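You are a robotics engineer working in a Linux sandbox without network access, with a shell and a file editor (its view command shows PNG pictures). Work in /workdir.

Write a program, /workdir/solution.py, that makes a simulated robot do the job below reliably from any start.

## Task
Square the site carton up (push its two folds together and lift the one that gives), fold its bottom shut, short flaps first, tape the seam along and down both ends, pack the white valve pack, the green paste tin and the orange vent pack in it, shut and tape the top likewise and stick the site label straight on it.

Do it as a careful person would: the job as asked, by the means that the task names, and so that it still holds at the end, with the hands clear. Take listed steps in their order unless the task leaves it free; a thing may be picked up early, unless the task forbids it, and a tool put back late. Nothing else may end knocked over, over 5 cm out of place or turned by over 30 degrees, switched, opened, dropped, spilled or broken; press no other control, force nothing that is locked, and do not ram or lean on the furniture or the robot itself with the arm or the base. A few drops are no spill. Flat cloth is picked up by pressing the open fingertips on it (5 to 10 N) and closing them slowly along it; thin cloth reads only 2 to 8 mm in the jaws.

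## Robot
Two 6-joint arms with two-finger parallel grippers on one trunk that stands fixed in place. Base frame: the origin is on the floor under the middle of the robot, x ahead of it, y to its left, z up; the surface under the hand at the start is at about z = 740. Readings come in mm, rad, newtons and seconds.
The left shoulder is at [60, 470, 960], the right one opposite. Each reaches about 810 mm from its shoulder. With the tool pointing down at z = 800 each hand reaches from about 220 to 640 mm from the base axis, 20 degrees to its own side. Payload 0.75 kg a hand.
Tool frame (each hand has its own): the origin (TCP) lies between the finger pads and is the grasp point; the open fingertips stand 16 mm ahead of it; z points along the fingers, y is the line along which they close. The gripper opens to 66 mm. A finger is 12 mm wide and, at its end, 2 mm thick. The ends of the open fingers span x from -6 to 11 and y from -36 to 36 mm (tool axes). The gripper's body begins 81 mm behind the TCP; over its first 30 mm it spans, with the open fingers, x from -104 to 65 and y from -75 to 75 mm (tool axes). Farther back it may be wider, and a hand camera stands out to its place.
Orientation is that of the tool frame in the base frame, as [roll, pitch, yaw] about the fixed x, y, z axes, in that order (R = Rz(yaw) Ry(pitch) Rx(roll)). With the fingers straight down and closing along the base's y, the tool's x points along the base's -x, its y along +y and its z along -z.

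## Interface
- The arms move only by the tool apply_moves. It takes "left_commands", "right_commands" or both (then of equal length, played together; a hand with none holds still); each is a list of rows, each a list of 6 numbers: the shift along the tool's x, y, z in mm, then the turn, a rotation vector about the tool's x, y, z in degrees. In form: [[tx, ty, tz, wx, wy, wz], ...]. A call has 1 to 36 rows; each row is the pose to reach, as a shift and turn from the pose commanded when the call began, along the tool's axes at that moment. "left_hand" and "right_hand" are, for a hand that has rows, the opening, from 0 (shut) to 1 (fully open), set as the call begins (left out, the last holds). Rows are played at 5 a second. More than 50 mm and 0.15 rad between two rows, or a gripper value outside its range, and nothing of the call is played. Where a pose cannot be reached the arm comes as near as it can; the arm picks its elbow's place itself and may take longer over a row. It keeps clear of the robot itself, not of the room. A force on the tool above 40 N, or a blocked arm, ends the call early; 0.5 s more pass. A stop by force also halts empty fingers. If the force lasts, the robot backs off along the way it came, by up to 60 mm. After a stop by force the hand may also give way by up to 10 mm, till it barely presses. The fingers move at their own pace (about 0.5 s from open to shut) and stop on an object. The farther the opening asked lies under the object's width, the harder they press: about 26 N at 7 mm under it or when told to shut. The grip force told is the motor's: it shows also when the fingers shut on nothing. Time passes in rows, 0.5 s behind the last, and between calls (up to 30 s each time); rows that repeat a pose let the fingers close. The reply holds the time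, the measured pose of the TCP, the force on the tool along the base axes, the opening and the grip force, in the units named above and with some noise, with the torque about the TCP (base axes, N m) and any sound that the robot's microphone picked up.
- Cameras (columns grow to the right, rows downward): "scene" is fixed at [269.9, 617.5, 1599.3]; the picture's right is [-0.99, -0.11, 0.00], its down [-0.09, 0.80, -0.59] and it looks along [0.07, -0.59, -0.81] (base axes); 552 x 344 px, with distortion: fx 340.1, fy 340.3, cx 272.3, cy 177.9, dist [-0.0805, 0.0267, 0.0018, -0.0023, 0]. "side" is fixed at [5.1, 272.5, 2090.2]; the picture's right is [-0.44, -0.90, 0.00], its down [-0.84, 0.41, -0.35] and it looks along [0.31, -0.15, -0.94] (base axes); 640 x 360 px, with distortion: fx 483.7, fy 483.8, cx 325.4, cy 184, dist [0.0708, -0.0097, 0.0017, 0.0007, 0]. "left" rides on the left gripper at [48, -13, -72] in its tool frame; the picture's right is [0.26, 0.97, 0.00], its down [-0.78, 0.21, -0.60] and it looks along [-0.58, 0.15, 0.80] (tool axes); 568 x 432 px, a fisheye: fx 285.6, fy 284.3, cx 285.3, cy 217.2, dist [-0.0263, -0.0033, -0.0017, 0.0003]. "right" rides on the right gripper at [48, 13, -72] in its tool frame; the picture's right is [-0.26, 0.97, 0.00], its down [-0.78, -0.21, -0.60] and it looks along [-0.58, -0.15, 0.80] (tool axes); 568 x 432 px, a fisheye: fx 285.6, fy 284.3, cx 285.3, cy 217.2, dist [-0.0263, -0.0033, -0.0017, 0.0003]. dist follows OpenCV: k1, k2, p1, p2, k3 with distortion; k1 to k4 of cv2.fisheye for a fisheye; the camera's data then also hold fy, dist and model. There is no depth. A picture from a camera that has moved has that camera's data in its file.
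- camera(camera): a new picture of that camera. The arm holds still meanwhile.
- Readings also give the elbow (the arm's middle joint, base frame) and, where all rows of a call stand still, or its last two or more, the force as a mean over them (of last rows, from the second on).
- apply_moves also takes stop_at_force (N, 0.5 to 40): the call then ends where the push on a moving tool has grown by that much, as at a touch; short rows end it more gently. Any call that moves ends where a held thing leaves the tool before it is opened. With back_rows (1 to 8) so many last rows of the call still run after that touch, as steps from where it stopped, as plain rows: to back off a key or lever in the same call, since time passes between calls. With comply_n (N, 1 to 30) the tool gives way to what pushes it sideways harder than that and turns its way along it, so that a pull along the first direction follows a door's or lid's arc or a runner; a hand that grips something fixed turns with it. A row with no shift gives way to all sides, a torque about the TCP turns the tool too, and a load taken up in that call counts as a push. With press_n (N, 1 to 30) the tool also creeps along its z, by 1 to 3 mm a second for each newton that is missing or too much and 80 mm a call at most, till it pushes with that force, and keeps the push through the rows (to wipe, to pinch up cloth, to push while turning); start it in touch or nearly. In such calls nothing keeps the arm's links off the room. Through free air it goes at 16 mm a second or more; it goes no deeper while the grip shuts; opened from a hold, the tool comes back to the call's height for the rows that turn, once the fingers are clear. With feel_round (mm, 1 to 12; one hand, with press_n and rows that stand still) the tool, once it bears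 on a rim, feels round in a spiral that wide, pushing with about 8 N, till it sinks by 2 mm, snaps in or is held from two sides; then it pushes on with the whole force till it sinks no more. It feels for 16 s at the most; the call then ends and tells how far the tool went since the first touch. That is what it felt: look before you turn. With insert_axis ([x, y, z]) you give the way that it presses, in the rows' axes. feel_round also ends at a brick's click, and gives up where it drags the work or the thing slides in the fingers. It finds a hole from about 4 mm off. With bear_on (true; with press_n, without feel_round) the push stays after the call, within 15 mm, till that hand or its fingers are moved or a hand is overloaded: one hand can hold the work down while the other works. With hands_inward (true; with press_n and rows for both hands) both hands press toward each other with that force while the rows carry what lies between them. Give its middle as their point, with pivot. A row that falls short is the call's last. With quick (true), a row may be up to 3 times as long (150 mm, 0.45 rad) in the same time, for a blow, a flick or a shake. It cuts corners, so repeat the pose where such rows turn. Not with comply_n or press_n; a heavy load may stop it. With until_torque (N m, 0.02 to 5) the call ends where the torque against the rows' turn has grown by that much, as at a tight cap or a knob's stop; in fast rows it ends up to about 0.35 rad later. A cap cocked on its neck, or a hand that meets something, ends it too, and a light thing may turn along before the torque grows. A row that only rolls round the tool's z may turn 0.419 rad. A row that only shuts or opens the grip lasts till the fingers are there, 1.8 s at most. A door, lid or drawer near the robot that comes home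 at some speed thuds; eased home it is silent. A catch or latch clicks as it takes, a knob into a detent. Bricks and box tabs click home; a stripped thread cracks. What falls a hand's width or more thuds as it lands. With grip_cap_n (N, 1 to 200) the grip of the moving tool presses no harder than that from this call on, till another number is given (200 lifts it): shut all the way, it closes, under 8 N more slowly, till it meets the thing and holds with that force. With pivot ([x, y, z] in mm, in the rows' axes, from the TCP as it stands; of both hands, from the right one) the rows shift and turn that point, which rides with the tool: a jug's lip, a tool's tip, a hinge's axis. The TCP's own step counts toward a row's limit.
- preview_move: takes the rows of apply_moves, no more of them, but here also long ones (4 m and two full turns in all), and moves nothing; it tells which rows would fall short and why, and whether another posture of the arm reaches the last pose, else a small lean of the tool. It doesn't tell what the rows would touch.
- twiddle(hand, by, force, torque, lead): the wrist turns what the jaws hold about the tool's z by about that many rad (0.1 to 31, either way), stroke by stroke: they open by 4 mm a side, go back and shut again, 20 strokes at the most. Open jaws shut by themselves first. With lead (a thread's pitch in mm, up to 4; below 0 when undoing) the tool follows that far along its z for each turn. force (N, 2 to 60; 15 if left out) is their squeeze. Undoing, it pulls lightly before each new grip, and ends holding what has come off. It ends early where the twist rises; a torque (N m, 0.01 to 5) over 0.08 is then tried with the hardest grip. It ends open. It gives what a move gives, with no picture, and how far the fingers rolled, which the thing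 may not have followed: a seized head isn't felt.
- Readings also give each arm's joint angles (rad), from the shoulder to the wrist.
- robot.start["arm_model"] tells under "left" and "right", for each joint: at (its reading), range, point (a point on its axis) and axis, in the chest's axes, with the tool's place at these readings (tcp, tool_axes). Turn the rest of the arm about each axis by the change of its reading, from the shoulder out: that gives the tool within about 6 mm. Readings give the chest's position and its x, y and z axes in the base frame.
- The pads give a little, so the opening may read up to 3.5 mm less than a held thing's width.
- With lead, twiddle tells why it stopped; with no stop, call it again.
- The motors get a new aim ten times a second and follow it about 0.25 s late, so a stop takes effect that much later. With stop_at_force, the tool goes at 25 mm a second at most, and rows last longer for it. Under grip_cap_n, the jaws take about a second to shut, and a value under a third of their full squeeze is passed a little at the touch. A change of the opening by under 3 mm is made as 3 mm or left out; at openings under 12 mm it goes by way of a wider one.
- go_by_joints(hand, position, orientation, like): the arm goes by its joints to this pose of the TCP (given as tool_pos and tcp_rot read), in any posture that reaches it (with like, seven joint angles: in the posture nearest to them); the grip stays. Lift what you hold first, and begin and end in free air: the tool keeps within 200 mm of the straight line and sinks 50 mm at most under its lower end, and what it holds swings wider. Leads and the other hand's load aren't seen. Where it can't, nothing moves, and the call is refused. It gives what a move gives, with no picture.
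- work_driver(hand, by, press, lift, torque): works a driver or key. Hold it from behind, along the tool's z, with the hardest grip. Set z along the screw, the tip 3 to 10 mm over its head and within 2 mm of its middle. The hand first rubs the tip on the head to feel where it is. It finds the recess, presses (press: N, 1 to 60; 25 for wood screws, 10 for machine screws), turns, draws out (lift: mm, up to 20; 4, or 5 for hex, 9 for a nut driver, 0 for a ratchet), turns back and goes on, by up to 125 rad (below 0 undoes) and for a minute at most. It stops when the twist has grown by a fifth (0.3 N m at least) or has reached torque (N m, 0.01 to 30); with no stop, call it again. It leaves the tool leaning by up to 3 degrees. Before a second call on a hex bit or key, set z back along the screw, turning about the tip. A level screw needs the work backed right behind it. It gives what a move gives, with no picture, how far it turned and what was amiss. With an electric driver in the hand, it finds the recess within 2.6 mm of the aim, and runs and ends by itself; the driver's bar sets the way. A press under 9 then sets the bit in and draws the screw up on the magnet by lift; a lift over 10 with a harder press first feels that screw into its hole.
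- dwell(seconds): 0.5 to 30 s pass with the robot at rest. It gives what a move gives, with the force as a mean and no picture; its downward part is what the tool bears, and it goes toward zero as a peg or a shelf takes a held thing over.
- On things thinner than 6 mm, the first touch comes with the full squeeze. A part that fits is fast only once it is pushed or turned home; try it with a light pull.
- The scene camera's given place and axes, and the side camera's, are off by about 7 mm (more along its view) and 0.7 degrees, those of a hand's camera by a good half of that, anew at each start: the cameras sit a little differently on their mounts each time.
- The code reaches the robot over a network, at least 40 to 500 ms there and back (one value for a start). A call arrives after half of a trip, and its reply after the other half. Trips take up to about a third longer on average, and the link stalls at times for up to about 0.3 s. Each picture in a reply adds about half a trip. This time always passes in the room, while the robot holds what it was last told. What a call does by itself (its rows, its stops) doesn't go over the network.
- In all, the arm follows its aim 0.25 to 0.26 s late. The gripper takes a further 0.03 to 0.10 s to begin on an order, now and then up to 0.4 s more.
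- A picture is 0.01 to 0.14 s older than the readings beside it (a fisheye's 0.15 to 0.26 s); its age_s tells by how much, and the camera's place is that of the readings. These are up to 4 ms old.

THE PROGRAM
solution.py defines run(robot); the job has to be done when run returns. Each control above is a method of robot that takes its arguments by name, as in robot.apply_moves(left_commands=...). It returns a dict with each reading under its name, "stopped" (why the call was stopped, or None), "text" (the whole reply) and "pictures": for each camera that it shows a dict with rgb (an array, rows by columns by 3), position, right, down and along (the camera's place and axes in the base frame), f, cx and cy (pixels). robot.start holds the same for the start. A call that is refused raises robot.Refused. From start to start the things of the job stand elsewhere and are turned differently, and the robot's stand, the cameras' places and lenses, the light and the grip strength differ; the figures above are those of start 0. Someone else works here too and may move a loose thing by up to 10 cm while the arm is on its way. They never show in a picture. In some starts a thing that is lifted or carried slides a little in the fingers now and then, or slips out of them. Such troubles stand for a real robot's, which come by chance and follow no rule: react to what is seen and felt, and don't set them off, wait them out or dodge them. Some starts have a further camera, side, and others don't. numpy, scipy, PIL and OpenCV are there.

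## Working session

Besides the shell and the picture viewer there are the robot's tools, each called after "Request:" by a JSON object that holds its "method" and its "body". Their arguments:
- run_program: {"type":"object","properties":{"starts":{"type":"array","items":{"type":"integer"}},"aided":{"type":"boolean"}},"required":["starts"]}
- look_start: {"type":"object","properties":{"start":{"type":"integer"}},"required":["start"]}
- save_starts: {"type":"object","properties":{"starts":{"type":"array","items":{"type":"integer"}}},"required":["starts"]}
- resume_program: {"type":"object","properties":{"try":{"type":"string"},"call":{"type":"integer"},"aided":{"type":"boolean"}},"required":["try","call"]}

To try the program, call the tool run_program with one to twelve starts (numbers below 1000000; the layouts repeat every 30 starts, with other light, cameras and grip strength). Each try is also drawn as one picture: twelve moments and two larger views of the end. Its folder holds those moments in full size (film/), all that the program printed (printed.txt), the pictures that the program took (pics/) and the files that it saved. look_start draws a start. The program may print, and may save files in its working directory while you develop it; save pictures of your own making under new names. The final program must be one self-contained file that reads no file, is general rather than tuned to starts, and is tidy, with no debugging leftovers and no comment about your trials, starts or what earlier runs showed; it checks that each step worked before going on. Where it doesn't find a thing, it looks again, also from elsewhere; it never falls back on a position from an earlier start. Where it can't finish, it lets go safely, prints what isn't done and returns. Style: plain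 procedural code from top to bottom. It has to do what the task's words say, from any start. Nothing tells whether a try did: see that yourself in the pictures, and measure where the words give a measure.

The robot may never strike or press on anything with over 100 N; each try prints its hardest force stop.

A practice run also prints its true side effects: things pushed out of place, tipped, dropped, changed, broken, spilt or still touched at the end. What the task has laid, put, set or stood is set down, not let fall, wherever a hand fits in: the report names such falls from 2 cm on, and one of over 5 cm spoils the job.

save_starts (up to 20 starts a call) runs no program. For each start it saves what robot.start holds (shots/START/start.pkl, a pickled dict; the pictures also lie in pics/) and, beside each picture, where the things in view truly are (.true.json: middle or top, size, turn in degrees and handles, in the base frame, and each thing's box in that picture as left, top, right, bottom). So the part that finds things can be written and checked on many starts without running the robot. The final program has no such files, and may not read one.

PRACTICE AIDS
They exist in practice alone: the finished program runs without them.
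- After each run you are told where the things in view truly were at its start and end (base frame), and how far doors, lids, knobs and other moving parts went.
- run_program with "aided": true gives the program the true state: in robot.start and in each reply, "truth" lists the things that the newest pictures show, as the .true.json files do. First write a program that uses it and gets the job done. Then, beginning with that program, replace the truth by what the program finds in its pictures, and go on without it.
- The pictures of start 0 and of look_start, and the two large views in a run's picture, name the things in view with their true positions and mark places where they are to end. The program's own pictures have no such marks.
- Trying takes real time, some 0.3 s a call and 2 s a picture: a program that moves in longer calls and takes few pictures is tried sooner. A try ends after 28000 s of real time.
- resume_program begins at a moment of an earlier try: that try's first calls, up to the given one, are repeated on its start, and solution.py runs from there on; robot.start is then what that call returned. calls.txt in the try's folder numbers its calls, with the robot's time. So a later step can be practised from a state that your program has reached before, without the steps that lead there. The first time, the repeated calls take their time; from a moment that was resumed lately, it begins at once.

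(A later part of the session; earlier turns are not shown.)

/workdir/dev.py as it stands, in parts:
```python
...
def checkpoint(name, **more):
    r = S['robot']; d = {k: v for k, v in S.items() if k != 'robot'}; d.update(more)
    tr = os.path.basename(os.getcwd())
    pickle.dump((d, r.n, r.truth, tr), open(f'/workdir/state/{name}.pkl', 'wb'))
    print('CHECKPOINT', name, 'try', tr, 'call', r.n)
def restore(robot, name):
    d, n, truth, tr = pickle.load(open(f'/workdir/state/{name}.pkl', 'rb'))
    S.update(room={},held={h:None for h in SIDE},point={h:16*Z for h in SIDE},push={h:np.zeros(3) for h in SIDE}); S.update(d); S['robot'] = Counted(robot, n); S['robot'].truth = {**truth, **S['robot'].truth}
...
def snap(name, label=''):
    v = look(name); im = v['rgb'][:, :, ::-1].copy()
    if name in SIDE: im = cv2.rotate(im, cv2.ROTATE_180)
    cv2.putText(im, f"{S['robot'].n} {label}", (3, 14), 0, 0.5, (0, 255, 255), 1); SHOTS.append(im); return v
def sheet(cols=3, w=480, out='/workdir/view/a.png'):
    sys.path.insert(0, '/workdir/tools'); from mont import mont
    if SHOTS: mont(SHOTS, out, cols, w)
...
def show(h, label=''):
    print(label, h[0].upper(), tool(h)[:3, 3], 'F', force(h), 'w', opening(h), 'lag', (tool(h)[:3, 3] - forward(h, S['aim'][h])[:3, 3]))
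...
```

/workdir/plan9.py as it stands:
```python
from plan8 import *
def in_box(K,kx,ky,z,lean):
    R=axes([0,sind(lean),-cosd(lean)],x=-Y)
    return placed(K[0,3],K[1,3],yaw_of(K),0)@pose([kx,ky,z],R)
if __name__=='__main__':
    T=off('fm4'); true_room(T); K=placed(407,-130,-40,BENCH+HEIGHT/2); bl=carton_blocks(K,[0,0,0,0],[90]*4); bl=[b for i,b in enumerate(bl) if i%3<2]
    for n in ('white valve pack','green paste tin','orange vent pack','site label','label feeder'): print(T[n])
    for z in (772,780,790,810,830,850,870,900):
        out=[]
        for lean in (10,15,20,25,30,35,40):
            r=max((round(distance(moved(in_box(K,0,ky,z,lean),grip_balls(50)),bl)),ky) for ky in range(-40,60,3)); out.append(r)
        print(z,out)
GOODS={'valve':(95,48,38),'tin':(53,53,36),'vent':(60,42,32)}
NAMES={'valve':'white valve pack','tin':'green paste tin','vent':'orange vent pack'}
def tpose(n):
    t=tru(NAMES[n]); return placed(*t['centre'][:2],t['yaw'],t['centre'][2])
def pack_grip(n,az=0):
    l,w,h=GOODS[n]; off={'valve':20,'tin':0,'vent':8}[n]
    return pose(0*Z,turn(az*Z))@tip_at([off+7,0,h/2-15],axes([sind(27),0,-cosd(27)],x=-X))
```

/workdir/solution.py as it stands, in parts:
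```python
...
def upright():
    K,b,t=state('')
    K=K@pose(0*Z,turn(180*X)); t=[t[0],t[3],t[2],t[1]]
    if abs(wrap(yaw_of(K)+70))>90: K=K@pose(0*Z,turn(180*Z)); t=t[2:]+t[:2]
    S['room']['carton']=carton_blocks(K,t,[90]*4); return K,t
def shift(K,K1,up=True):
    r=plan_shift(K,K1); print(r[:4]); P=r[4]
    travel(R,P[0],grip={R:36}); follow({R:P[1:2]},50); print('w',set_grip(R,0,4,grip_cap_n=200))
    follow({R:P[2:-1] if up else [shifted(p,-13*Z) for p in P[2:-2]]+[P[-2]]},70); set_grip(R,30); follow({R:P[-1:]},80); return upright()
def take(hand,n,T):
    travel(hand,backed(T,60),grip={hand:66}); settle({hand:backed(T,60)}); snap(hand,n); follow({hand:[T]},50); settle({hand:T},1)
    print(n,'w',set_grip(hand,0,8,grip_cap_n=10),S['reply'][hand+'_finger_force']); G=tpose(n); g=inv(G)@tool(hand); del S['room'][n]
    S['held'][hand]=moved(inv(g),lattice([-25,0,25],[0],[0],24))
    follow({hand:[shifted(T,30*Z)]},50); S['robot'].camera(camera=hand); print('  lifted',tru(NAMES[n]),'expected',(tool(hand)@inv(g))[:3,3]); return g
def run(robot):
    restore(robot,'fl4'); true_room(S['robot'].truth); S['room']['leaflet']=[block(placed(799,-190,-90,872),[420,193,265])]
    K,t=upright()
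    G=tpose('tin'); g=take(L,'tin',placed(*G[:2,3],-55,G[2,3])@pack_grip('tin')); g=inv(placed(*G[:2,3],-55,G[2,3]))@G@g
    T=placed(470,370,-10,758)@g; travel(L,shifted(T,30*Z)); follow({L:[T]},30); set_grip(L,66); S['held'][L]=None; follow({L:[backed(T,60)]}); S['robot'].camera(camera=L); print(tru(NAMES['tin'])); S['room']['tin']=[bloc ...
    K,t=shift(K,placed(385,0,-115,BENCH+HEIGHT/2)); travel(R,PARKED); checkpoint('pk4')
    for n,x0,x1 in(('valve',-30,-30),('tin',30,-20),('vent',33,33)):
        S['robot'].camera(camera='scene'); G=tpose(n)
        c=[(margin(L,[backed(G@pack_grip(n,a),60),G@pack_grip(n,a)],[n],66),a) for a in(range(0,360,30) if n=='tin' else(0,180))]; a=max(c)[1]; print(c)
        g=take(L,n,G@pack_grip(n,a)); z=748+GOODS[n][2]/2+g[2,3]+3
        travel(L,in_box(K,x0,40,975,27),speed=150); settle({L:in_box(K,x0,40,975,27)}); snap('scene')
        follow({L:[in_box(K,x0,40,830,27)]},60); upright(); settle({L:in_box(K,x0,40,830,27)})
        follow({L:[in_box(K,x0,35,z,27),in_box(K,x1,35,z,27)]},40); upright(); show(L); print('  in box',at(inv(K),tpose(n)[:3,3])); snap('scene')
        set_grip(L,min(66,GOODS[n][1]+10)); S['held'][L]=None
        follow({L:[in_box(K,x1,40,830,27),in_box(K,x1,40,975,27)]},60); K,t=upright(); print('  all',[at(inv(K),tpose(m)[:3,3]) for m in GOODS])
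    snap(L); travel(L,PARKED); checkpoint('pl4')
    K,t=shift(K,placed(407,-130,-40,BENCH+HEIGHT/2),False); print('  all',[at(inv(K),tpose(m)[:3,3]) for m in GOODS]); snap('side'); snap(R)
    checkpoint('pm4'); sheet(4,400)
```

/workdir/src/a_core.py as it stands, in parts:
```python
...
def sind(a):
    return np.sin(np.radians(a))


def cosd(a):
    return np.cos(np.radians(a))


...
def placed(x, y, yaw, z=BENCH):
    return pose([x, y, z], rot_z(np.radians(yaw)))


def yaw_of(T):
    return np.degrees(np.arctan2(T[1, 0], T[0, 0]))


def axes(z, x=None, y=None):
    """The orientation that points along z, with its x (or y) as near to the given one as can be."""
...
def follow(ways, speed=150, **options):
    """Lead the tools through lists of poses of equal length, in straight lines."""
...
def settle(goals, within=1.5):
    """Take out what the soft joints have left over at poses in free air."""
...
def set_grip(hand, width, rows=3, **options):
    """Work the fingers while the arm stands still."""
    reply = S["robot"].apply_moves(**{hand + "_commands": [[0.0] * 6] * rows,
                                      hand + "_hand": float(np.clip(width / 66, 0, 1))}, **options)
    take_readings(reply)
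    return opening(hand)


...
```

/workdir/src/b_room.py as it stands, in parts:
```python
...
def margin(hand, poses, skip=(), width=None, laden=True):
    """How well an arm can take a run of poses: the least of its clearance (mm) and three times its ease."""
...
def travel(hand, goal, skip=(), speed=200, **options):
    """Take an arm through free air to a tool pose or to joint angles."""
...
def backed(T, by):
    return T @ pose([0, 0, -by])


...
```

Request:
{"method": "resume_program", "body": {"try": "043_start4", "call": 417, "aided": true}}

```text
start 4: the program ran to its end; ended at 946 s after 131 calls; force stops 0; side effects: site vent is still touched; picture: runs/045_start4/film.png
truly, at the start (base frame, mm): site carton middle [415.0, -75.0, 742.0], turned -90.0 degrees; white valve pack middle [558.0, 272.0, 759.0], turned -89.0 degrees; site carton inside top [370.0, -75.0, 818.0], turned -90.0 degrees; green paste tin middle [315.0, 92.0, 758.0], turned 2.0 degrees; orange vent pack middle [402.0, 265.0, 756.0], turned -163.0 degrees; site label middle [530.0, 150.0, 815.0], turned -90.0 degrees; label feeder middle [556.0, 150.0, 777.0], turned -90.0 degrees; site carton left bottom flap middle [330.0, -40.0, 748.0], turned to 0.0 degrees (shut 90.0, open 0.0); site carton front bottom flap middle [326.0, -75.0, 742.0], turned to 0.0 degrees (shut 90.0, open 0.0); site carton back bottom flap middle [326.0, -225.0, 751.0], turned to 0.0 degrees (shut 90.0, open 0.0); site carton left wall middle [415.0, -40.0, 748.0], turned to 2.0 degrees (shut 90.0, open 0.0); site carton right bottom flap middle [330.0, -260.0, 744.0], turned to -0.0 degrees (shut 90.0, open 0.0); site carton back wall middle [415.0, -225.0, 751.0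], turned to 178.0 degrees (shut 90.0, open 0.0); site carton right wall middle [415.0, -260.0, 744.0], turned to 2.0 degrees (shut 90.0, open 0.0); site carton left top flap middle [500.0, -40.0, 748.0], turned to 0.0 degrees (shut 90.0, open 0.0); site carton front top flap middle [504.0, -75.0, 742.0], turned to 0.0 degrees (shut 90.0, open 0.0)
truly, at the end (base frame, mm): site carton middle [460.0, -68.0, 792.0], turned -40.0 degrees; white valve pack middle [418.0, -101.0, 762.0], turned 51.0 degrees; site carton inside top [411.0, -127.0, 748.0], turned -40.0 degrees; green paste tin middle [374.0, -45.0, 774.0], turned -129.0 degrees; orange vent pack middle [337.0, 531.0, 1087.0], turned 15.0 degrees; site label middle [531.0, 153.0, 815.0], turned -91.0 degrees; site carton back top flap middle [361.0, -187.0, 881.0], turned to -1.8 degrees (shut 90.0, open 0.0); site carton right top flap middle [498.0, -199.0, 877.0], turned to -1.4 degrees (shut 90.0, open 0.0); site carton back wall middle [362.0, -186.0, 792.0], turned to 89.9 degrees (shut 90.0, open 0.0); site carton front top flap middle [461.0, -68.0, 881.0], turned to -1.4 degrees (shut 90.0, open 0.0); site carton left top flap middle [334.0, -64.0, 875.0], turned to 17.9 degrees (shut 90.0, open 0.0); site carton right wall middle [497.0, -199.0, 792.0], turned to 90.1 degrees (shut 90.0, open 0.0); site carton back bottom flap middle [386.0, -157.0, 742.0], turned to 90.0 degrees (shut 90.0, open 0.0); site carton right bottom flap middle [468.0, -174.0, 745.0], turned to 89.7 degrees (shut 90.0, open 0.0); site carton left wall middle [325.0, -56.0, 792.0], turned to 90.1 degrees (shut 90.0, open 0.0); site carton front bottom flap middle [436.0, -98.0, 742.0], turned to 90.0 degrees (shut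 90.0, open 0.0)
truly, parts that move: site carton left bottom flap turns from 90 (shut) to 0 (open) degrees: 0 at the start, 0 to 90 on the way, 89.7 at the end; site carton front bottom flap turns from 90 (shut) to 0 (open) degrees: 0 at the start, 0 to 90.2 on the way, 90 at the end; site carton back bottom flap turns from 90 (shut) to 0 (open) degrees: 0 at the start, 0 to 90.3 on the way, 90 at the end; site carton left wall turns from 90 (shut) to 0 (open) degrees: 2 at the start, 2 to 90.4 on the way, 90.1 at the end; site carton right bottom flap turns from 90 (shut) to 0 (open) degrees: -0 at the start, -0 to 90 on the way, 89.7 at the end; site carton back wall turns from 90 (shut) to 0 (open) degrees: 178 at the start, 89.6 to 178 on the way, 89.9 at the end; site carton right wall turns from 90 (shut) to 0 (open) degrees: 2 at the start, 2 to 90.4 on the way, 90.1 at the end; site carton left top flap turns from 90 (shut) to 0 (open) degrees: 0 at the start, 0 to 87.3 on the way, 17.9 at the end
-2.1 69.2 -1.5] wall 90.1 err 1 
  all [array([ 12.7,  27.5, -29.4]), array([-277.4, -180.8,  -34.8]), array([-158.6, -150.5,  -36.7])]
[(np.float64(19.966051049418752), 0), (np.float64(19.966051049418525), 30), (np.float64(19.96605104941864), 60), (np.float64(19.966051049418525), 90), (np.float64(3.3670712300810104), 120), (np.float64(19.966051049418752), 150), (np.float64(19.966051049418525), 180), (np.float64(19.96605104941864), 210), (np.float64(19.966051049418525), 240), (np.float64(17.31654291055564), 270), (np.float64(-53.65565266763712), 300), (np.float64(19.96605104941841), 330)]
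tin w 51.4 8.9
  lifted {'name': 'green paste tin', 'centre': [465.0, 372.0, 784.0], 'size': [53.0, 53.0, 36.0], 'yaw': 54.0, 'tilt': 1, 'foot_top_z': [766.0, 802.0], 'call': 488} expected [465.5 372.6 783.7]
 K [391.2  46.6 792.4] yaw -136.4 tilt 179.9 bot [89.8 90.1 89.8 90.1] top [ 0.3 -2.1 48.  -1.5] wall 90.1 err 1 
 K [391.8  47.  792.4] yaw -136.5 tilt 180.0 bot [89.8 90.1 89.8 90.1] top [ 0.3 -2.1 30.1 -1.5] wall 90.1 err 1 
 L [419.3  16.2 799.1] F [ 1.1 -7.7  5.3] w 51.4 lag [0. 0. 0.]
  in box [-4.  40.6  6.6]
 K [391.7  47.  792.4] yaw -136.5 tilt 180.0 bot [89.8 90.  89.7 90. ] top [ 0.3 -2.1 17.9 -1.5] wall 90.1 err 1 
  all [array([-11.5,  24.7, -29.4]), array([-28.1,  37.7,   7.6]), array([-157.5, -151. ,  -36.3])]
[(np.float64(15.966051049418525), 0), (np.float64(13.516379318300881), 180)]
vent w 41.4 9.1
  lifted {'name': 'orange vent pack', 'centre': [400.0, 267.0, 786.0], 'size': [60.0, 42.0, 32.0], 'yaw': -163.0, 'tilt': 0, 'foot_top_z': [770.0, 802.0], 'call': 517} expected [399.8 266.8 785.9]
 K [391.7  47.  792.4] yaw -136.5 tilt 180.0 bot [89.7 90.  89.7 90. ] top [ 0.3 -2.1 17.9 -1.5] wall 90.1 err 1 
 K [391.7  47.  792.4] yaw -136.5 tilt 180.0 bot [89.7 90.  89.7 90. ] top [ 0.3 -2.1 17.9 -1.5] wall 90.1 err 1 
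 L [395.7  -9.3 800.4] F [-1.9  0.9 17.6] w 43.3 lag [0. 0. 0.]
  in box [32.  37.2  1.6]
 K [391.6  47.  792.4] yaw -136.5 tilt 180.0 bot [89.7 90.  89.7 90. ] top [-1.4 -2.1 17.9 -1.5] wall 90.1 err 1 
  all [array([-11.5,  24.7, -29.4]), array([-81.1,  37. , -18.4]), array([ 23.7,  31.3, 143.6])]
CHECKPOINT pl4 try 045_start4 call 536
(np.float64(2.190602264423468), 3, -15, -1)
w 3.0
 K [ 411.  -127.3  792.4] yaw -39.7 tilt 180.0 bot [89.7 90.  89.7 90. ] top [-1.4 -1.8 17.9 -1.4] wall 90.1 err 1 
  all [array([-11.4,  24.7, -30.4]), array([-81.1,  39.7, -18.4]), array([-477.6,  459.2,  294.4])]
CHECKPOINT pm4 try 045_start4 call 548
```

```bash
cd /workdir && head -c 3500 runs/045_start4/printed.txt | cut -c1-260
```

```text
 K [ 408.1 -141.7  792.5] yaw -112.6 tilt 180.0 bot [89.9 90.2 89.9 90.1] top [ 0.3 -3.5 12.  -0. ] wall 90.1 err 1 
tin w 51.4 8.6
  lifted {'name': 'green paste tin', 'centre': [320.0, 105.0, 786.0], 'size': [53.0, 53.0, 36.0], 'yaw': 10.0, 'tilt': 1, 'foot_top_z': [768.0, 804.0], 'call': 428} expected [320.2 106.2 785.9]
{'name': 'green paste tin', 'centre': [467.0, 369.0, 758.0], 'size': [53.0, 53.0, 36.0], 'yaw': 55.0, 'tilt': 0, 'foot_top_z': [740.0, 776.0], 'call': 434}
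(np.float64(61.4681507189936), 3, -15, -1)
w 3.0
 K [390.3  -3.9 792.5] yaw -114.1 tilt 179.9 bot [89.8 90.1 89.8 90.1] top [ 0.3 -2.  12.  -0. ] wall 90.1 err 1 
CHECKPOINT pk4 try 045_start4 call 444
[(np.float64(21.96605104941864), 0), (np.float64(-3.570879664373024), 180)]
valve w 47.7 8.8
  lifted {'name': 'white valve pack', 'centre': [557.0, 271.0, 787.0], 'size': [95.0, 48.0, 38.0], 'yaw': -90.0, 'tilt': 0, 'foot_top_z': [768.0, 807.0], 'call': 455} expected [557.4 271.2 787. ]
 K [403.8   2.1 806.5] yaw -116.9 tilt 172.2 bot [89.8 90.1 89.8 90.1] top [ 0.3 -2.  40.5 -0.4] wall 90.1 err 1 
 K [401.7  24.  797. ] yaw -124.8 tilt 177.5 bot [89.8 90.1 89.8 90.1] top [ 0.3 -2.  85.1  2.2] wall 90.1 err 1 
 L [421.9  -7.7 794.4] F [-9.  -7.2 26.7] w 47.0 lag [0. 0. 0.]
  in box [-15.5  20.2 -16.5]
  [call 474 stopped: stopped in row 6 (left hand): the arm was blocked (hand on something outside); the commanded pose is ]
 K [391.1  46.6 792.4] yaw -136.3 tilt 179.9 bot [89.8 90.1 89.8 90.1] top [ 0.3 -2.1 69.2 -1.5] wall 90.1 err 1 
  all [array([ 12.7,  27.5, -29.4]), array([-277.4, -180.8,  -34.8]), array([-158.6, -150.5,  -36.7])]
[(np.float64(19.966051049418752), 0), (np.float64(19.966051049418525), 30), (np.float64(19.96605104941864), 60), (np.float64(19.966051049418525), 90), (np.float64(3.3670712300810104), 120), (np.float64(19.966051049418752), 150), (np.float64(19.966051049418525)
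tin w 51.4 8.9
  lifted {'name': 'green paste tin', 'centre': [465.0, 372.0, 784.0], 'size': [53.0, 53.0, 36.0], 'yaw': 54.0, 'tilt': 1, 'foot_top_z': [766.0, 802.0], 'call': 488} expected [465.5 372.6 783.7]
 K [391.2  46.6 792.4] yaw -136.4 tilt 179.9 bot [89.8 90.1 89.8 90.1] top [ 0.3 -2.1 48.  -1.5] wall 90.1 err 1 
 K [391.8  47.  792.4] yaw -136.5 tilt 180.0 bot [89.8 90.1 89.8 90.1] top [ 0.3 -2.1 30.1 -1.5] wall 90.1 err 1 
 L [419.3  16.2 799.1] F [ 1.1 -7.7  5.3] w 51.4 lag [0. 0. 0.]
  in box [-4.  40.6  6.6]
 K [391.7  47.  792.4] yaw -136.5 tilt 180.0 bot [89.8 90.  89.7 90. ] top [ 0.3 -2.1 17.9 -1.5] wall 90.1 err 1 
  all [array([-11.5,  24.7, -29.4]), array([-28.1,  37.7,   7.6]), array([-157.5, -151. ,  -36.3])]
[(np.float64(15.966051049418525), 0), (np.float64(13.516379318300881), 180)]
vent w 41.4 9.1
  lifted {'name': 'orange vent pack', 'centre': [400.0, 267.0, 786.0], 'size': [60.0, 42.0, 32.0], 'yaw': -163.0, 'tilt': 0, 'foot_top_z': [770.0, 802.0], 'call': 517} expected [399.8 266.8 785.9]
 K [391.7  47.  792.4] yaw -136.5 tilt 180.0 bot [89.7 90.  89.7 90. ] top [ 0.3 -2.1 17.9 -1.5] wall 90.1 err 1 
 K [391.7  47.  792.4] yaw -136.5 tilt 180.0 bot [89.7 90.  89.7 90. ] top [ 0.3 -2.1 17.9 -1.5] wall 90.1 err 1 
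 L [395.7  -9.3 800.4] F [-1.9  0.9 17.6] w 43.3 lag [0. 0. 0.]
  in box [32.  37.2  1.6]
 K [391.6  47.  792.4] yaw -136.5 tilt 180.0 bot [89.7 9
```

View /workdir/view/a.png

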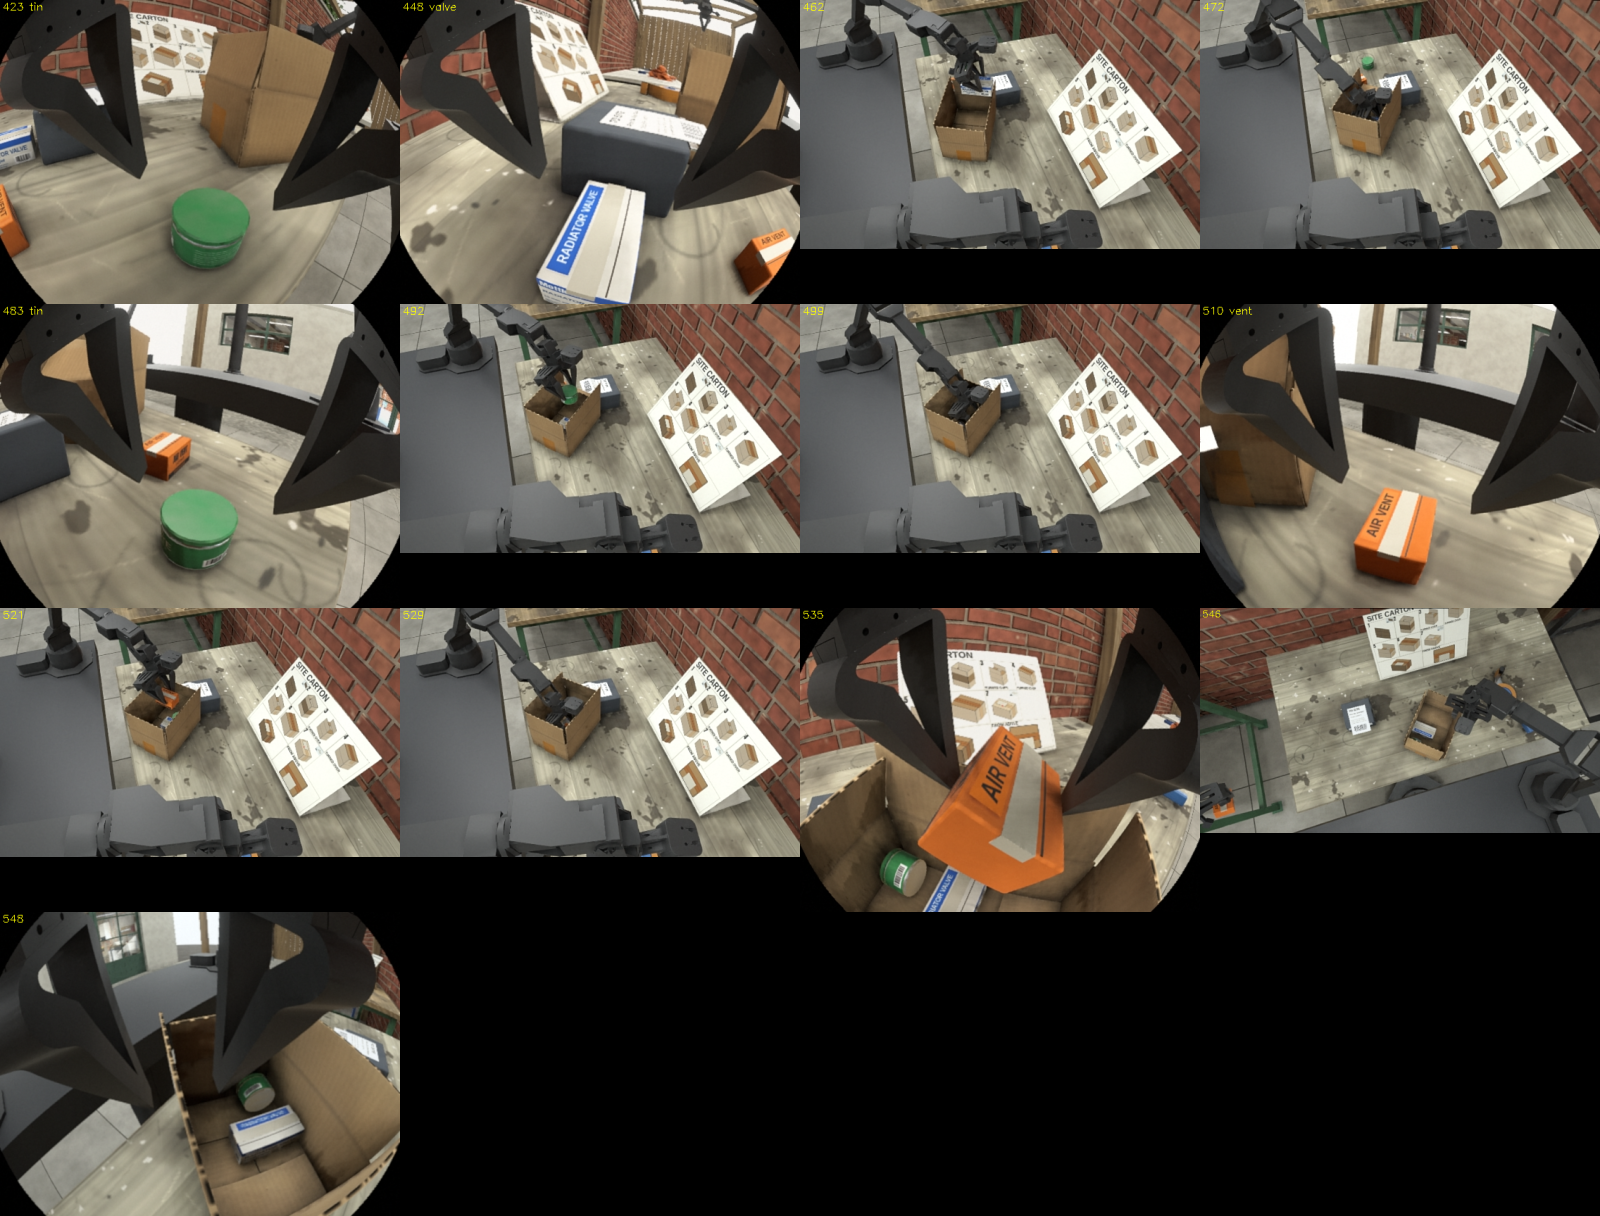

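```bash
cd /workdir
python - <<'EOF'
s=open('/workdir/plan9.py').read()
s=s.replace("{'valve':20,'tin':0,'vent':8}","{'valve':5,'tin':-7,'vent':-4}").replace("axes([sind(27),0,-cosd(27)],x=-X))","axes([sind(23),0,-cosd(23)],x=-X))")
open('/workdir/plan9.py','w').write(s)
s=open('/workdir/solution.py').read()
i=s.index("def run(robot)")
s=s[:i]+'''def run(robot):
    restore(robot,'pk4'); K,t=upright()
    for n,e in(('valve',-1),('tin',1),('vent',0)):
        S['robot'].camera(camera='scene'); G=tpose(n); c=38*(sind(t[2])-sind(t[0]))
        a=max((margin(L,[backed(G@pack_grip(n,a),60),G@pack_grip(n,a)],[n],66),a) for a in(range(0,360,30) if n=='tin' else(0,180)))[1]
        g=take(L,n,G@pack_grip(n,a)); z=748+GOODS[n][2]/2+g[2,3]+3; B=lambda x,dz,ky=28:in_box(K,x,ky,z+dz,23)
        travel(L,B(c,185,24),speed=150); settle({L:B(c,185,24)})
        follow({L:[B(c,100,24),B(c,40)]},60); settle({L:B(c,40)}); follow({L:[B(c,8)]},40); upright(); show(L)
        follow({L:[B(16*e,5),B(16*e,0)]},40); upright(); print('  in box',at(inv(K),tpose(n)[:3,3]))
        set_grip(L,66); S['held'][L]=None
        if e:
            follow({L:[B(16*e,26)]},40); follow({L:[B(-21*e,26)]},40,grip={L:0}); follow({L:[B(-21*e,0),B(18*e,0)]},40); set_grip(L,66); upright(); show(L)
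        follow({L:[B(c,30),B(c,185)]},60); K,t=upright(); snap(L); print('  all',[np.r_[at(inv(K),tpose(m)[:3,3]),yaw_of(inv(K)@tpose(m))] for m in GOODS])
    travel(L,PARKED); checkpoint('pl4')
    K,t=shift(K,placed(407,-130,-40,BENCH+HEIGHT/2),False); snap(R)
    checkpoint('pm4'); del SHOTS[0:6:2]; sheet(4,400)
'''
open('/workdir/solution.py','w').write(s)
EOF
```

```text
(no output)
```

Request:
{"method": "resume_program", "body": {"try": "045_start4", "call": 444, "aided": true}}

```text
start 4: the program ran to its end; ended at 969 s after 116 calls; force stops 1, the hardest at 40 N; side effects: none; picture: runs/046_start4/film.png
truly, at the start (base frame, mm): site carton middle [415.0, -75.0, 742.0], turned -90.0 degrees; white valve pack middle [558.0, 272.0, 759.0], turned -89.0 degrees; site carton inside top [370.0, -75.0, 818.0], turned -90.0 degrees; green paste tin middle [315.0, 92.0, 758.0], turned 2.0 degrees; orange vent pack middle [402.0, 265.0, 756.0], turned -163.0 degrees; site label middle [530.0, 150.0, 815.0], turned -90.0 degrees; label feeder middle [556.0, 150.0, 777.0], turned -90.0 degrees; site carton left bottom flap middle [330.0, -40.0, 748.0], turned to 0.0 degrees (shut 90.0, open 0.0); site carton front bottom flap middle [326.0, -75.0, 742.0], turned to 0.0 degrees (shut 90.0, open 0.0); site carton back bottom flap middle [326.0, -225.0, 751.0], turned to 0.0 degrees (shut 90.0, open 0.0); site carton left wall middle [415.0, -40.0, 748.0], turned to 2.0 degrees (shut 90.0, open 0.0); site carton right bottom flap middle [330.0, -260.0, 744.0], turned to -0.0 degrees (shut 90.0, open 0.0); site carton back wall middle [415.0, -225.0, 751.0], turned to 178.0 degrees (shut 90.0, open 0.0); site carton right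 wall middle [415.0, -260.0, 744.0], turned to 2.0 degrees (shut 90.0, open 0.0); site carton left top flap middle [500.0, -40.0, 748.0], turned to 0.0 degrees (shut 90.0, open 0.0); site carton front top flap middle [504.0, -75.0, 742.0], turned to 0.0 degrees (shut 90.0, open 0.0)
truly, at the end (base frame, mm): site carton middle [462.0, -66.0, 792.0], turned -40.0 degrees; white valve pack middle [424.0, -101.0, 762.0], turned 52.0 degrees; site carton inside top [413.0, -125.0, 748.0], turned -40.0 degrees; green paste tin middle [440.0, -86.0, 799.0], turned 52.0 degrees; orange vent pack middle [375.0, -151.0, 802.0], turned 52.0 degrees; site label middle [530.0, 151.0, 815.0], turned -91.0 degrees; site carton back top flap middle [362.0, -184.0, 881.0], turned to -1.8 degrees (shut 90.0, open 0.0); site carton right top flap middle [499.0, -197.0, 877.0], turned to -1.3 degrees (shut 90.0, open 0.0); site carton back wall middle [363.0, -183.0, 792.0], turned to 89.9 degrees (shut 90.0, open 0.0); site carton front top flap middle [461.0, -67.0, 881.0], turned to 1.4 degrees (shut 90.0, open 0.0); site carton left top flap middle [333.0, -58.0, 877.0], turned to 11.9 degrees (shut 90.0, open 0.0); site carton right wall middle [498.0, -197.0, 792.0], turned to 90.1 degrees (shut 90.0, open 0.0); site carton back bottom flap middle [387.0, -154.0, 742.0], turned to 90.0 degrees (shut 90.0, open 0.0); site carton right bottom flap middle [469.0, -172.0, 745.0], turned to 89.7 degrees (shut 90.0, open 0.0); site carton left wall middle [327.0, -53.0, 792.0], turned to 90.1 degrees (shut 90.0, open 0.0); site carton front bottom flap middle [437.0, -95.0, 742.0], turned to 90.0 degrees (shut 90.0, open 0.0)
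truly, parts that move: site carton left bottom flap turns from 90 (shut) to 0 (open) degrees: 0 at the start, 0 to 89.9 on the way, 89.7 at the end; site carton front bottom flap turns from 90 (shut) to 0 (open) degrees: 0 at the start, 0 to 90.1 on the way, 90 at the end; site carton back bottom flap turns from 90 (shut) to 0 (open) degrees: 0 at the start, 0 to 90.2 on the way, 90 at the end; site carton left wall turns from 90 (shut) to 0 (open) degrees: 2 at the start, 2 to 90.1 on the way, 90.1 at the end; site carton right bottom flap turns from 90 (shut) to 0 (open) degrees: -0 at the start, -0 to 89.9 on the way, 89.7 at the end; site carton back wall turns from 90 (shut) to 0 (open) degrees: 178 at the start, 89.9 to 178 on the way, 89.9 at the end; site carton right wall turns from 90 (shut) to 0 (open) degrees: 2 at the start, 2 to 90.1 on the way, 90.1 at the end; site carton left top flap turns from 90 (shut) to 0 (open) degrees: 0 at the start, 0 to 12 on the way, 11.9 at the end
 [399.9  17.6 792.4] yaw -117.3 tilt 179.9 bot [89.8 90.1 89.8 90.1] top [-14.3  -3.1  12.    1.4] wall 90.1 err 1 
 L [391.7 -31.8 799.1] F [-2.8 -4.6  5.6] w 62.9 lag [-18.2 -18.    7.1]
 K [401.1  16.2 792.4] yaw -116.6 tilt 179.9 bot [89.8 90.1 89.8 90.1] top [-1.3 -3.1 12.   1.4] wall 90.1 err 1 
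  all [array([ -3.3,  27.3, -29.4,  89.6]), array([-345. ,  -98.8,  -34.8,  171.6]), array([-222.9, -110.4,  -36.7,  -46.4])]
tin w 52.5 9.0
  lifted {'name': 'green paste tin', 'centre': [465.0, 369.0, 786.0], 'size': [53.0, 53.0, 36.0], 'yaw': 54.0, 'tilt': 0, 'foot_top_z': [767.0, 804.0], 'call': 494} expected [465.2 368.9 785. ]
 K [401.1  16.2 792.4] yaw -116.6 tilt 180.0 bot [89.8 90.1 89.8 90.1] top [-1.3 -3.1 12.   1.4] wall 90.1 err 1 
 L [426.1  -7.1 805.1] F [-1.7  2.6  9.6] w 51.8 lag [0. 0. 0.]
 K [401.2  16.2 792.4] yaw -116.6 tilt 179.9 bot [89.7 90.  89.7 90. ] top [-1.3 -3.1 12.   1.3] wall 90.1 err 1 
  in box [ 6.1 37.6  6.6]
 K [397.6  13.3 792.5] yaw -115.7 tilt 180.0 bot [89.7 90.  89.7 90. ] top [-1.3 -3.1 12.   1.3] wall 90.1 err 1 
 L [435.4   1.1 792.7] F [-1.7  2.8  2. ] w 65.9 lag [-0.1  0.  -0.2]
 K [397.6  13.3 792.5] yaw -115.7 tilt 179.9 bot [89.7 90.  89.7 90. ] top [-1.3 -3.1 12.   1.5] wall 90.1 err 1 
  all [array([ -6.3,  25.2, -30.4,  91.7]), array([-1. , 46.6,  6.6, 89.7]), array([-228.7, -105.2,  -36.5,  -47.3])]
vent w 41.1 9.8
  lifted {'name': 'orange vent pack', 'centre': [399.0, 267.0, 786.0], 'size': [60.0, 42.0, 32.0], 'yaw': -163.0, 'tilt': 0, 'foot_top_z': [770.0, 803.0], 'call': 529} expected [399.2 266.9 786.4]
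  [call 537 stopped: stopped in row 4 (left hand): the force on the tool passed its limit at 40 N (the readings are from  ]
 K [397.6  13.3 792.5] yaw -115.7 tilt 179.9 bot [89.7 90.  89.7 90. ] top [-1.3 -3.1 12.   1.5] wall 90.1 err 1 
 L [424.3 -10.8 837. ] F [-3.2  3.7  6.3] w 41.4 lag [0. 0. 0.]
 K [397.6  13.3 792.5] yaw -115.7 tilt 179.9 bot [89.7 90.  89.7 90. ] top [-1.3 -3.1 11.9  1.5] wall 90.1 err 1 
  in box [ 7.9 41.9 40.6]
 K [397.6  13.3 792.5] yaw -115.7 tilt 179.9 bot [89.7 90.  89.7 90. ] top [-1.3 -3.1 11.9  1.4] wall 90.1 err 1 
  all [array([ -6.3,  25.2, -30.4,  91.7]), array([-4.1, 48.4,  6.6, 91.7]), array([-11.3, -45. ,   9.5,  91.7])]
CHECKPOINT pl4 try 046_start4 call 550
(np.float64(51.036415096301596), 3, -15, -1)
w 3.0
 K [ 412.4 -124.7  792.5] yaw -40.1 tilt 179.9 bot [89.7 90.  89.7 90. ] top [-1.3 -1.8 11.9  1.4] wall 90.1 err 1 
CHECKPOINT pm4 try 046_start4 call 560
```

```bash
cd /workdir && head -9 runs/046_start4/printed.txt | cut -c1-260
```

```text
 K [390.2  -3.9 792.6] yaw -114.1 tilt 179.9 bot [89.8 90.1 89.8 90.1] top [ 0.3 -2.  12.  -0. ] wall 90.1 err 1 
valve w 47.4 9.0
  lifted {'name': 'white valve pack', 'centre': [554.0, 273.0, 784.0], 'size': [95.0, 48.0, 38.0], 'yaw': -89.0, 'tilt': 1, 'foot_top_z': [764.0, 803.0], 'call': 456} expected [554.8 273.5 783.7]
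 K [400.5 -10.8 792.5] yaw -113.0 tilt 180.0 bot [89.8 90.1 89.8 90.1] top [ 0.3 -2.  12.  -0.5] wall 90.1 err 1 
 L [416.  -23.9 804.9] F [-2.   1.5  9.1] w 47.4 lag [0. 0. 0.]
 K [400.8  -6.8 792.4] yaw -113.2 tilt 179.9 bot [89.8 90.1 89.8 90.1] top [ 0.3 -2.  12.  -0.6] wall 90.1 err 1 
  in box [-13.6  33.1 -19.5]
 K [399.9  17.6 792.4] yaw -117.3 tilt 179.9 bot [89.8 90.1 89.8 90.1] top [-14.3  -3.1  12.    1.4] wall 90.1 err 1 
 L [391.7 -31.8 799.1] F [-2.8 -4.6  5.6] w 62.9 lag [-18.2 -18.    7.1]
```

View /workdir/view/a.png

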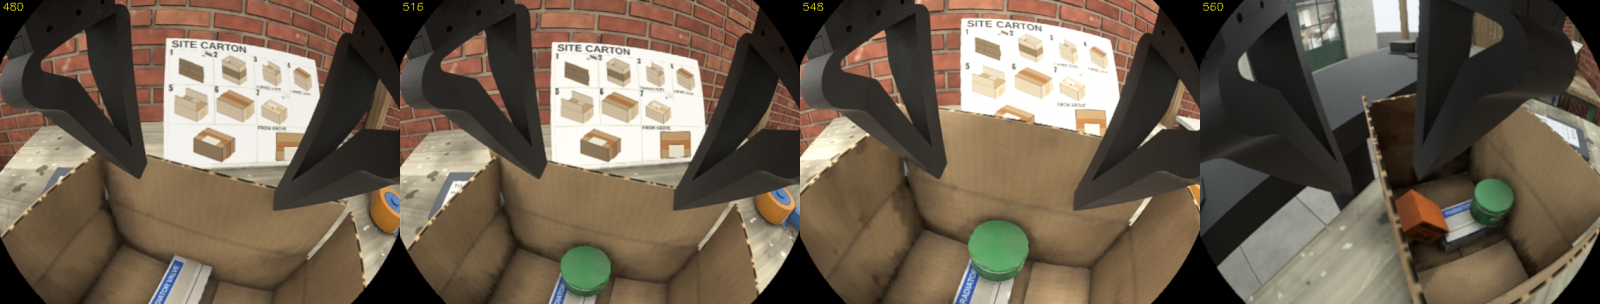

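```bash
cd /workdir && ls runs/046_start4/pics | head -30 | tr '\n' ' '; sed -n 455,470p runs/046_start4/calls.txt | cut -c1-150; python - <<'EOF'
import cv2,glob,numpy as np
fs=sorted(glob.glob('/workdir/runs/046_start4/pics/*_scene.png'))[2:5]; print(fs)
cv2.imwrite('/workdir/view/a.png',np.hstack([cv2.resize(cv2.imread(f)[70:250,130:330],None,fx=2.6,fy=2.6,interpolation=cv2.INTER_CUBIC) for f in fs]))
EOF
```

```text
511_side.json 511_side.png 512_scene.json 512_scene.png 513_scene.json 513_scene.png 516_left.json 516_left.png 522_left.json 522_left.png 530_side.json 530_side.png 531_scene.json 531_scene.png 533_side.json 533_side.png 534_scene.json 534_scene.png 540_side.json 540_side.png 541_scene.json 541_scene.png 543_side.json 543_side.png 544_scene.json 544_scene.png 546_left.json 546_left.png 547_scene.json 547_scene.png 455 797.7 s apply_moves
456 797.9 s camera
457 801.3 s apply_moves
458 804.0 s apply_moves
459 807.1 s apply_moves
460 808.0 s apply_moves
461 811.7 s apply_moves
462 812.9 s apply_moves
463 814.8 s apply_moves
464 815.0 s camera
465 815.3 s camera
466 817.5 s apply_moves
467 817.7 s camera
468 818.0 s camera
469 819.6 s apply_moves
470 821.3 s apply_moves
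['/workdir/runs/046_start4/pics/531_scene.png', '/workdir/runs/046_start4/pics/534_scene.png', '/workdir/runs/046_start4/pics/541_scene.png']
```

View /workdir/view/a.png

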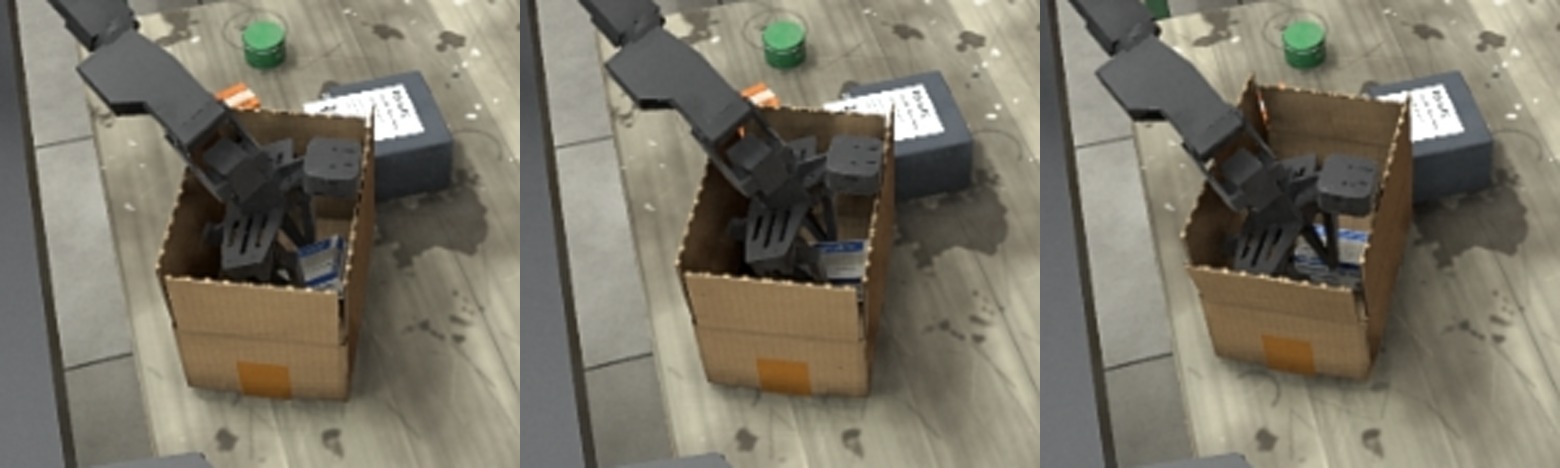

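```bash
cd /workdir
python - <<'EOF'
s=open('/workdir/plan9.py').read()
s=s.replace("{'valve':5,'tin':-7,'vent':-4}","{'valve':15,'tin':-3,'vent':2}")
open('/workdir/plan9.py','w').write(s)
s=open('/workdir/solution.py').read()
i=s.index("    for n,e in((")
j=s.index("    travel(L,PARKED); checkpoint('pl4')")
s=s[:i]+'''    for n,x0,x1 in(('valve',-30,-30),('tin',29,-28),('vent',31,31)):
        S['robot'].camera(camera='scene'); G=tpose(n); c=38*(sind(t[2])-sind(t[0]))
        a=max((margin(L,[backed(G@pack_grip(n,a),60),G@pack_grip(n,a)],[n],66),a) for a in(range(0,360,30) if n=='tin' else(0,180)))[1]
        g=take(L,n,G@pack_grip(n,a)); z=748+GOODS[n][2]/2+g[2,3]+3; B=lambda x,dz,ky=28:in_box(K,x,ky,z+dz,23)
        travel(L,B(c,185,15),speed=150); settle({L:B(c,185,15)})
        follow({L:[B(c,110,18),B(c,48)]},60); follow({L:[B(x0,45)]},40); settle({L:B(x0,45)}); follow({L:[B(x0,3)]},40)
        if x1!=x0: follow({L:[B(x1,2)]},40)
        settle({L:B(x1,0)}); upright(); show(L); print('  in box',at(inv(K),tpose(n)[:3,3]))
        set_grip(L,min(66,GOODS[n][1]+14)); S['held'][L]=None
        follow({L:[B(x1,35),B(c,50),B(c,185)]},60); K,t=upright(); snap(L); print('  all',[np.r_[at(inv(K),tpose(m)[:3,3]),yaw_of(inv(K)@tpose(m))] for m in GOODS])
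'''+s[j:]
open('/workdir/solution.py','w').write(s)
EOF
```

```text
(no output)
```

Request:
{"method": "resume_program", "body": {"try": "045_start4", "call": 444, "aided": true}}

```text
start 4: the program ran to its end; ended at 960 s after 111 calls; force stops 2, the hardest at 42 N; side effects: none; picture: runs/047_start4/film.png
truly, at the start (base frame, mm): site carton middle [415.0, -75.0, 742.0], turned -90.0 degrees; white valve pack middle [558.0, 272.0, 759.0], turned -89.0 degrees; site carton inside top [370.0, -75.0, 818.0], turned -90.0 degrees; green paste tin middle [315.0, 92.0, 758.0], turned 2.0 degrees; orange vent pack middle [402.0, 265.0, 756.0], turned -163.0 degrees; site label middle [530.0, 150.0, 815.0], turned -90.0 degrees; label feeder middle [556.0, 150.0, 777.0], turned -90.0 degrees; site carton left bottom flap middle [330.0, -40.0, 748.0], turned to 0.0 degrees (shut 90.0, open 0.0); site carton front bottom flap middle [326.0, -75.0, 742.0], turned to 0.0 degrees (shut 90.0, open 0.0); site carton back bottom flap middle [326.0, -225.0, 751.0], turned to 0.0 degrees (shut 90.0, open 0.0); site carton left wall middle [415.0, -40.0, 748.0], turned to 2.0 degrees (shut 90.0, open 0.0); site carton right bottom flap middle [330.0, -260.0, 744.0], turned to -0.0 degrees (shut 90.0, open 0.0); site carton back wall middle [415.0, -225.0, 751.0], turned to 178.0 degrees (shut 90.0, open 0.0); site carton right wall middle [415.0, -260.0, 744.0], turned to 2.0 degrees (shut 90.0, open 0.0); site carton left top flap middle [500.0, -40.0, 748.0], turned to 0.0 degrees (shut 90.0, open 0.0); site carton front top flap middle [504.0, -75.0, 742.0], turned to 0.0 degrees (shut 90.0, open 0.0)
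truly, at the end (base frame, mm): site carton middle [465.0, -67.0, 792.0], turned -41.0 degrees; white valve pack middle [393.0, -73.0, 766.0], turned 53.0 degrees; site carton inside top [415.0, -125.0, 748.0], turned -41.0 degrees; green paste tin middle [455.0, -100.0, 770.0], turned -170.0 degrees; orange vent pack middle [370.0, -151.0, 767.0], turned -21.0 degrees; site label middle [530.0, 151.0, 815.0], turned -91.0 degrees; site carton back top flap middle [364.0, -184.0, 881.0], turned to -1.8 degrees (shut 90.0, open 0.0); site carton right top flap middle [499.0, -198.0, 877.0], turned to 0.3 degrees (shut 90.0, open 0.0); site carton back wall middle [364.0, -183.0, 792.0], turned to 89.9 degrees (shut 90.0, open 0.0); site carton front top flap middle [466.0, -67.0, 881.0], turned to -0.5 degrees (shut 90.0, open 0.0); site carton left top flap middle [335.0, -56.0, 877.0], turned to 8.4 degrees (shut 90.0, open 0.0); site carton right wall middle [499.0, -198.0, 792.0], turned to 90.1 degrees (shut 90.0, open 0.0); site carton back bottom flap middle [389.0, -154.0, 742.0], turned to 90.0 degrees (shut 90.0, open 0.0); site carton right bottom flap middle [471.0, -173.0, 745.0], turned to 89.7 degrees (shut 90.0, open 0.0); site carton left wall middle [330.0, -52.0, 792.0], turned to 90.1 degrees (shut 90.0, open 0.0); site carton front bottom flap middle [440.0, -96.0, 742.0], turned to 90.0 degrees (shut 90.0, open 0.0)
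truly, parts that move: site carton left bottom flap turns from 90 (shut) to 0 (open) degrees: 0 at the start, 0 to 89.8 on the way, 89.7 at the end; site carton front bottom flap turns from 90 (shut) to 0 (open) degrees: 0 at the start, 0 to 90.1 on the way, 90 at the end; site carton back bottom flap turns from 90 (shut) to 0 (open) degrees: 0 at the start, 0 to 90.1 on the way, 90 at the end; site carton left wall turns from 90 (shut) to 0 (open) degrees: 2 at the start, 2 to 90.1 on the way, 90.1 at the end; site carton right bottom flap turns from 90 (shut) to 0 (open) degrees: -0 at the start, -0 to 89.8 on the way, 89.7 at the end; site carton back wall turns from 90 (shut) to 0 (open) degrees: 178 at the start, 89.9 to 178 on the way, 89.9 at the end; site carton right wall turns from 90 (shut) to 0 (open) degrees: 2 at the start, 2 to 90.1 on the way, 90.1 at the end; site carton left top flap turns from 90 (shut) to 0 (open) degrees: 0 at the start, 0 to 12 on the way, 8.4 at the end
1] top [ 0.3 -2.  12.  -0. ] wall 90.1 err 1 
valve w 47.4 9.0
  lifted {'name': 'white valve pack', 'centre': [558.0, 272.0, 784.0], 'size': [95.0, 48.0, 38.0], 'yaw': -88.0, 'tilt': 1, 'foot_top_z': [764.0, 803.0], 'call': 457} expected [557.6 272.4 783.6]
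 K [395.1   6.3 792.7] yaw -113.8 tilt 179.8 bot [89.8 90.1 89.8 90.1] top [ 0.3 -2.   9.2 -0. ] wall 90.1 err 1 
 L [429.3  11.4 793. ] F [-6.2  7.6  6.2] w 47.4 lag [0. 0. 0.]
  in box [-34.7  21.5 -21.6]
 K [395.1   6.2 792.5] yaw -113.8 tilt 179.9 bot [89.8 90.1 89.8 90.1] top [ 0.3 -2.   9.2 -0.5] wall 90.1 err 1 
  all [array([-21.1,  21.2, -27.4,  90.8]), array([-360.9,  -80.7,  -34.4,  168.8]), array([-239.5,  -98.2,  -36.5,  -49.2])]
tin w 52.2 9.1
  lifted {'name': 'green paste tin', 'centre': [469.0, 372.0, 787.0], 'size': [53.0, 53.0, 36.0], 'yaw': 55.0, 'tilt': 0, 'foot_top_z': [769.0, 805.0], 'call': 490} expected [468.4 371.7 786.2]
  [call 504 stopped: stopped in row 1 (left hand): the force on the tool passed its limit at 42 N (the readings are from  ]
 K [397.5  14.4 792.5] yaw -113.7 tilt 179.9 bot [89.7 90.1 89.7 90.1] top [ 0.3 -2.   9.2 -0.5] wall 90.1 err 1 
 L [416.7  -2.7 803.8] F [-8.3  3.4  8. ] w 51.1 lag [0. 0. 0.]
  in box [-3.9 34.3  7.6]
 K [397.5  14.3 792.4] yaw -113.6 tilt 180.0 bot [89.7 90.  89.7 90. ] top [ 0.3 -2.   8.4 -0.5] wall 90.1 err 1 
  all [array([-50.5,  26.5, -26.4,  93.6]), array([ 14.9,  44.2, -22.4, -99.4]), array([-231.5,  -96.2,  -36.5,  -49.4])]
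vent w 41.4 9.0
  lifted {'name': 'orange vent pack', 'centre': [402.0, 267.0, 785.0], 'size': [60.0, 42.0, 32.0], 'yaw': -162.0, 'tilt': 0, 'foot_top_z': [769.0, 801.0], 'call': 524} expected [401.8 267.3 784.9]
  [call 535 stopped: stopped in row 1 (left hand): the force on the tool passed its limit at 40 N (the readings are from  ]
 K [397.5  14.3 792.5] yaw -113.6 tilt 179.9 bot [89.7 90.  89.7 90. ] top [ 0.3 -2.   8.4 -0.5] wall 90.1 err 1 
 L [423.6 -32.1 814.4] F [ 5.5 -5.4 12.5] w 41.4 lag [0. 0. 0.]
  in box [26.9 41.7 19.6]
 K [397.1  14.7 792.4] yaw -113.9 tilt 180.0 bot [89.7 90.  89.7 90. ] top [ 0.3 -2.   8.4 -0.5] wall 90.1 err 1 
  all [array([-50.1,  25.8, -26.4,  93.9]), array([  13.4,   45.3,  -22.4, -136.1]), array([-16.9, -49.1, -25.5,  18.9])]
CHECKPOINT pl4 try 047_start4 call 545
(np.float64(51.78618008315378), 3, -15, -1)
w 3.0
 K [ 414.8 -125.   792.4] yaw -40.8 tilt 179.9 bot [89.7 90.  89.7 90. ] top [ 0.3 -1.8  8.4 -0.5] wall 90.1 err 1 
CHECKPOINT pm4 try 047_start4 call 555
```

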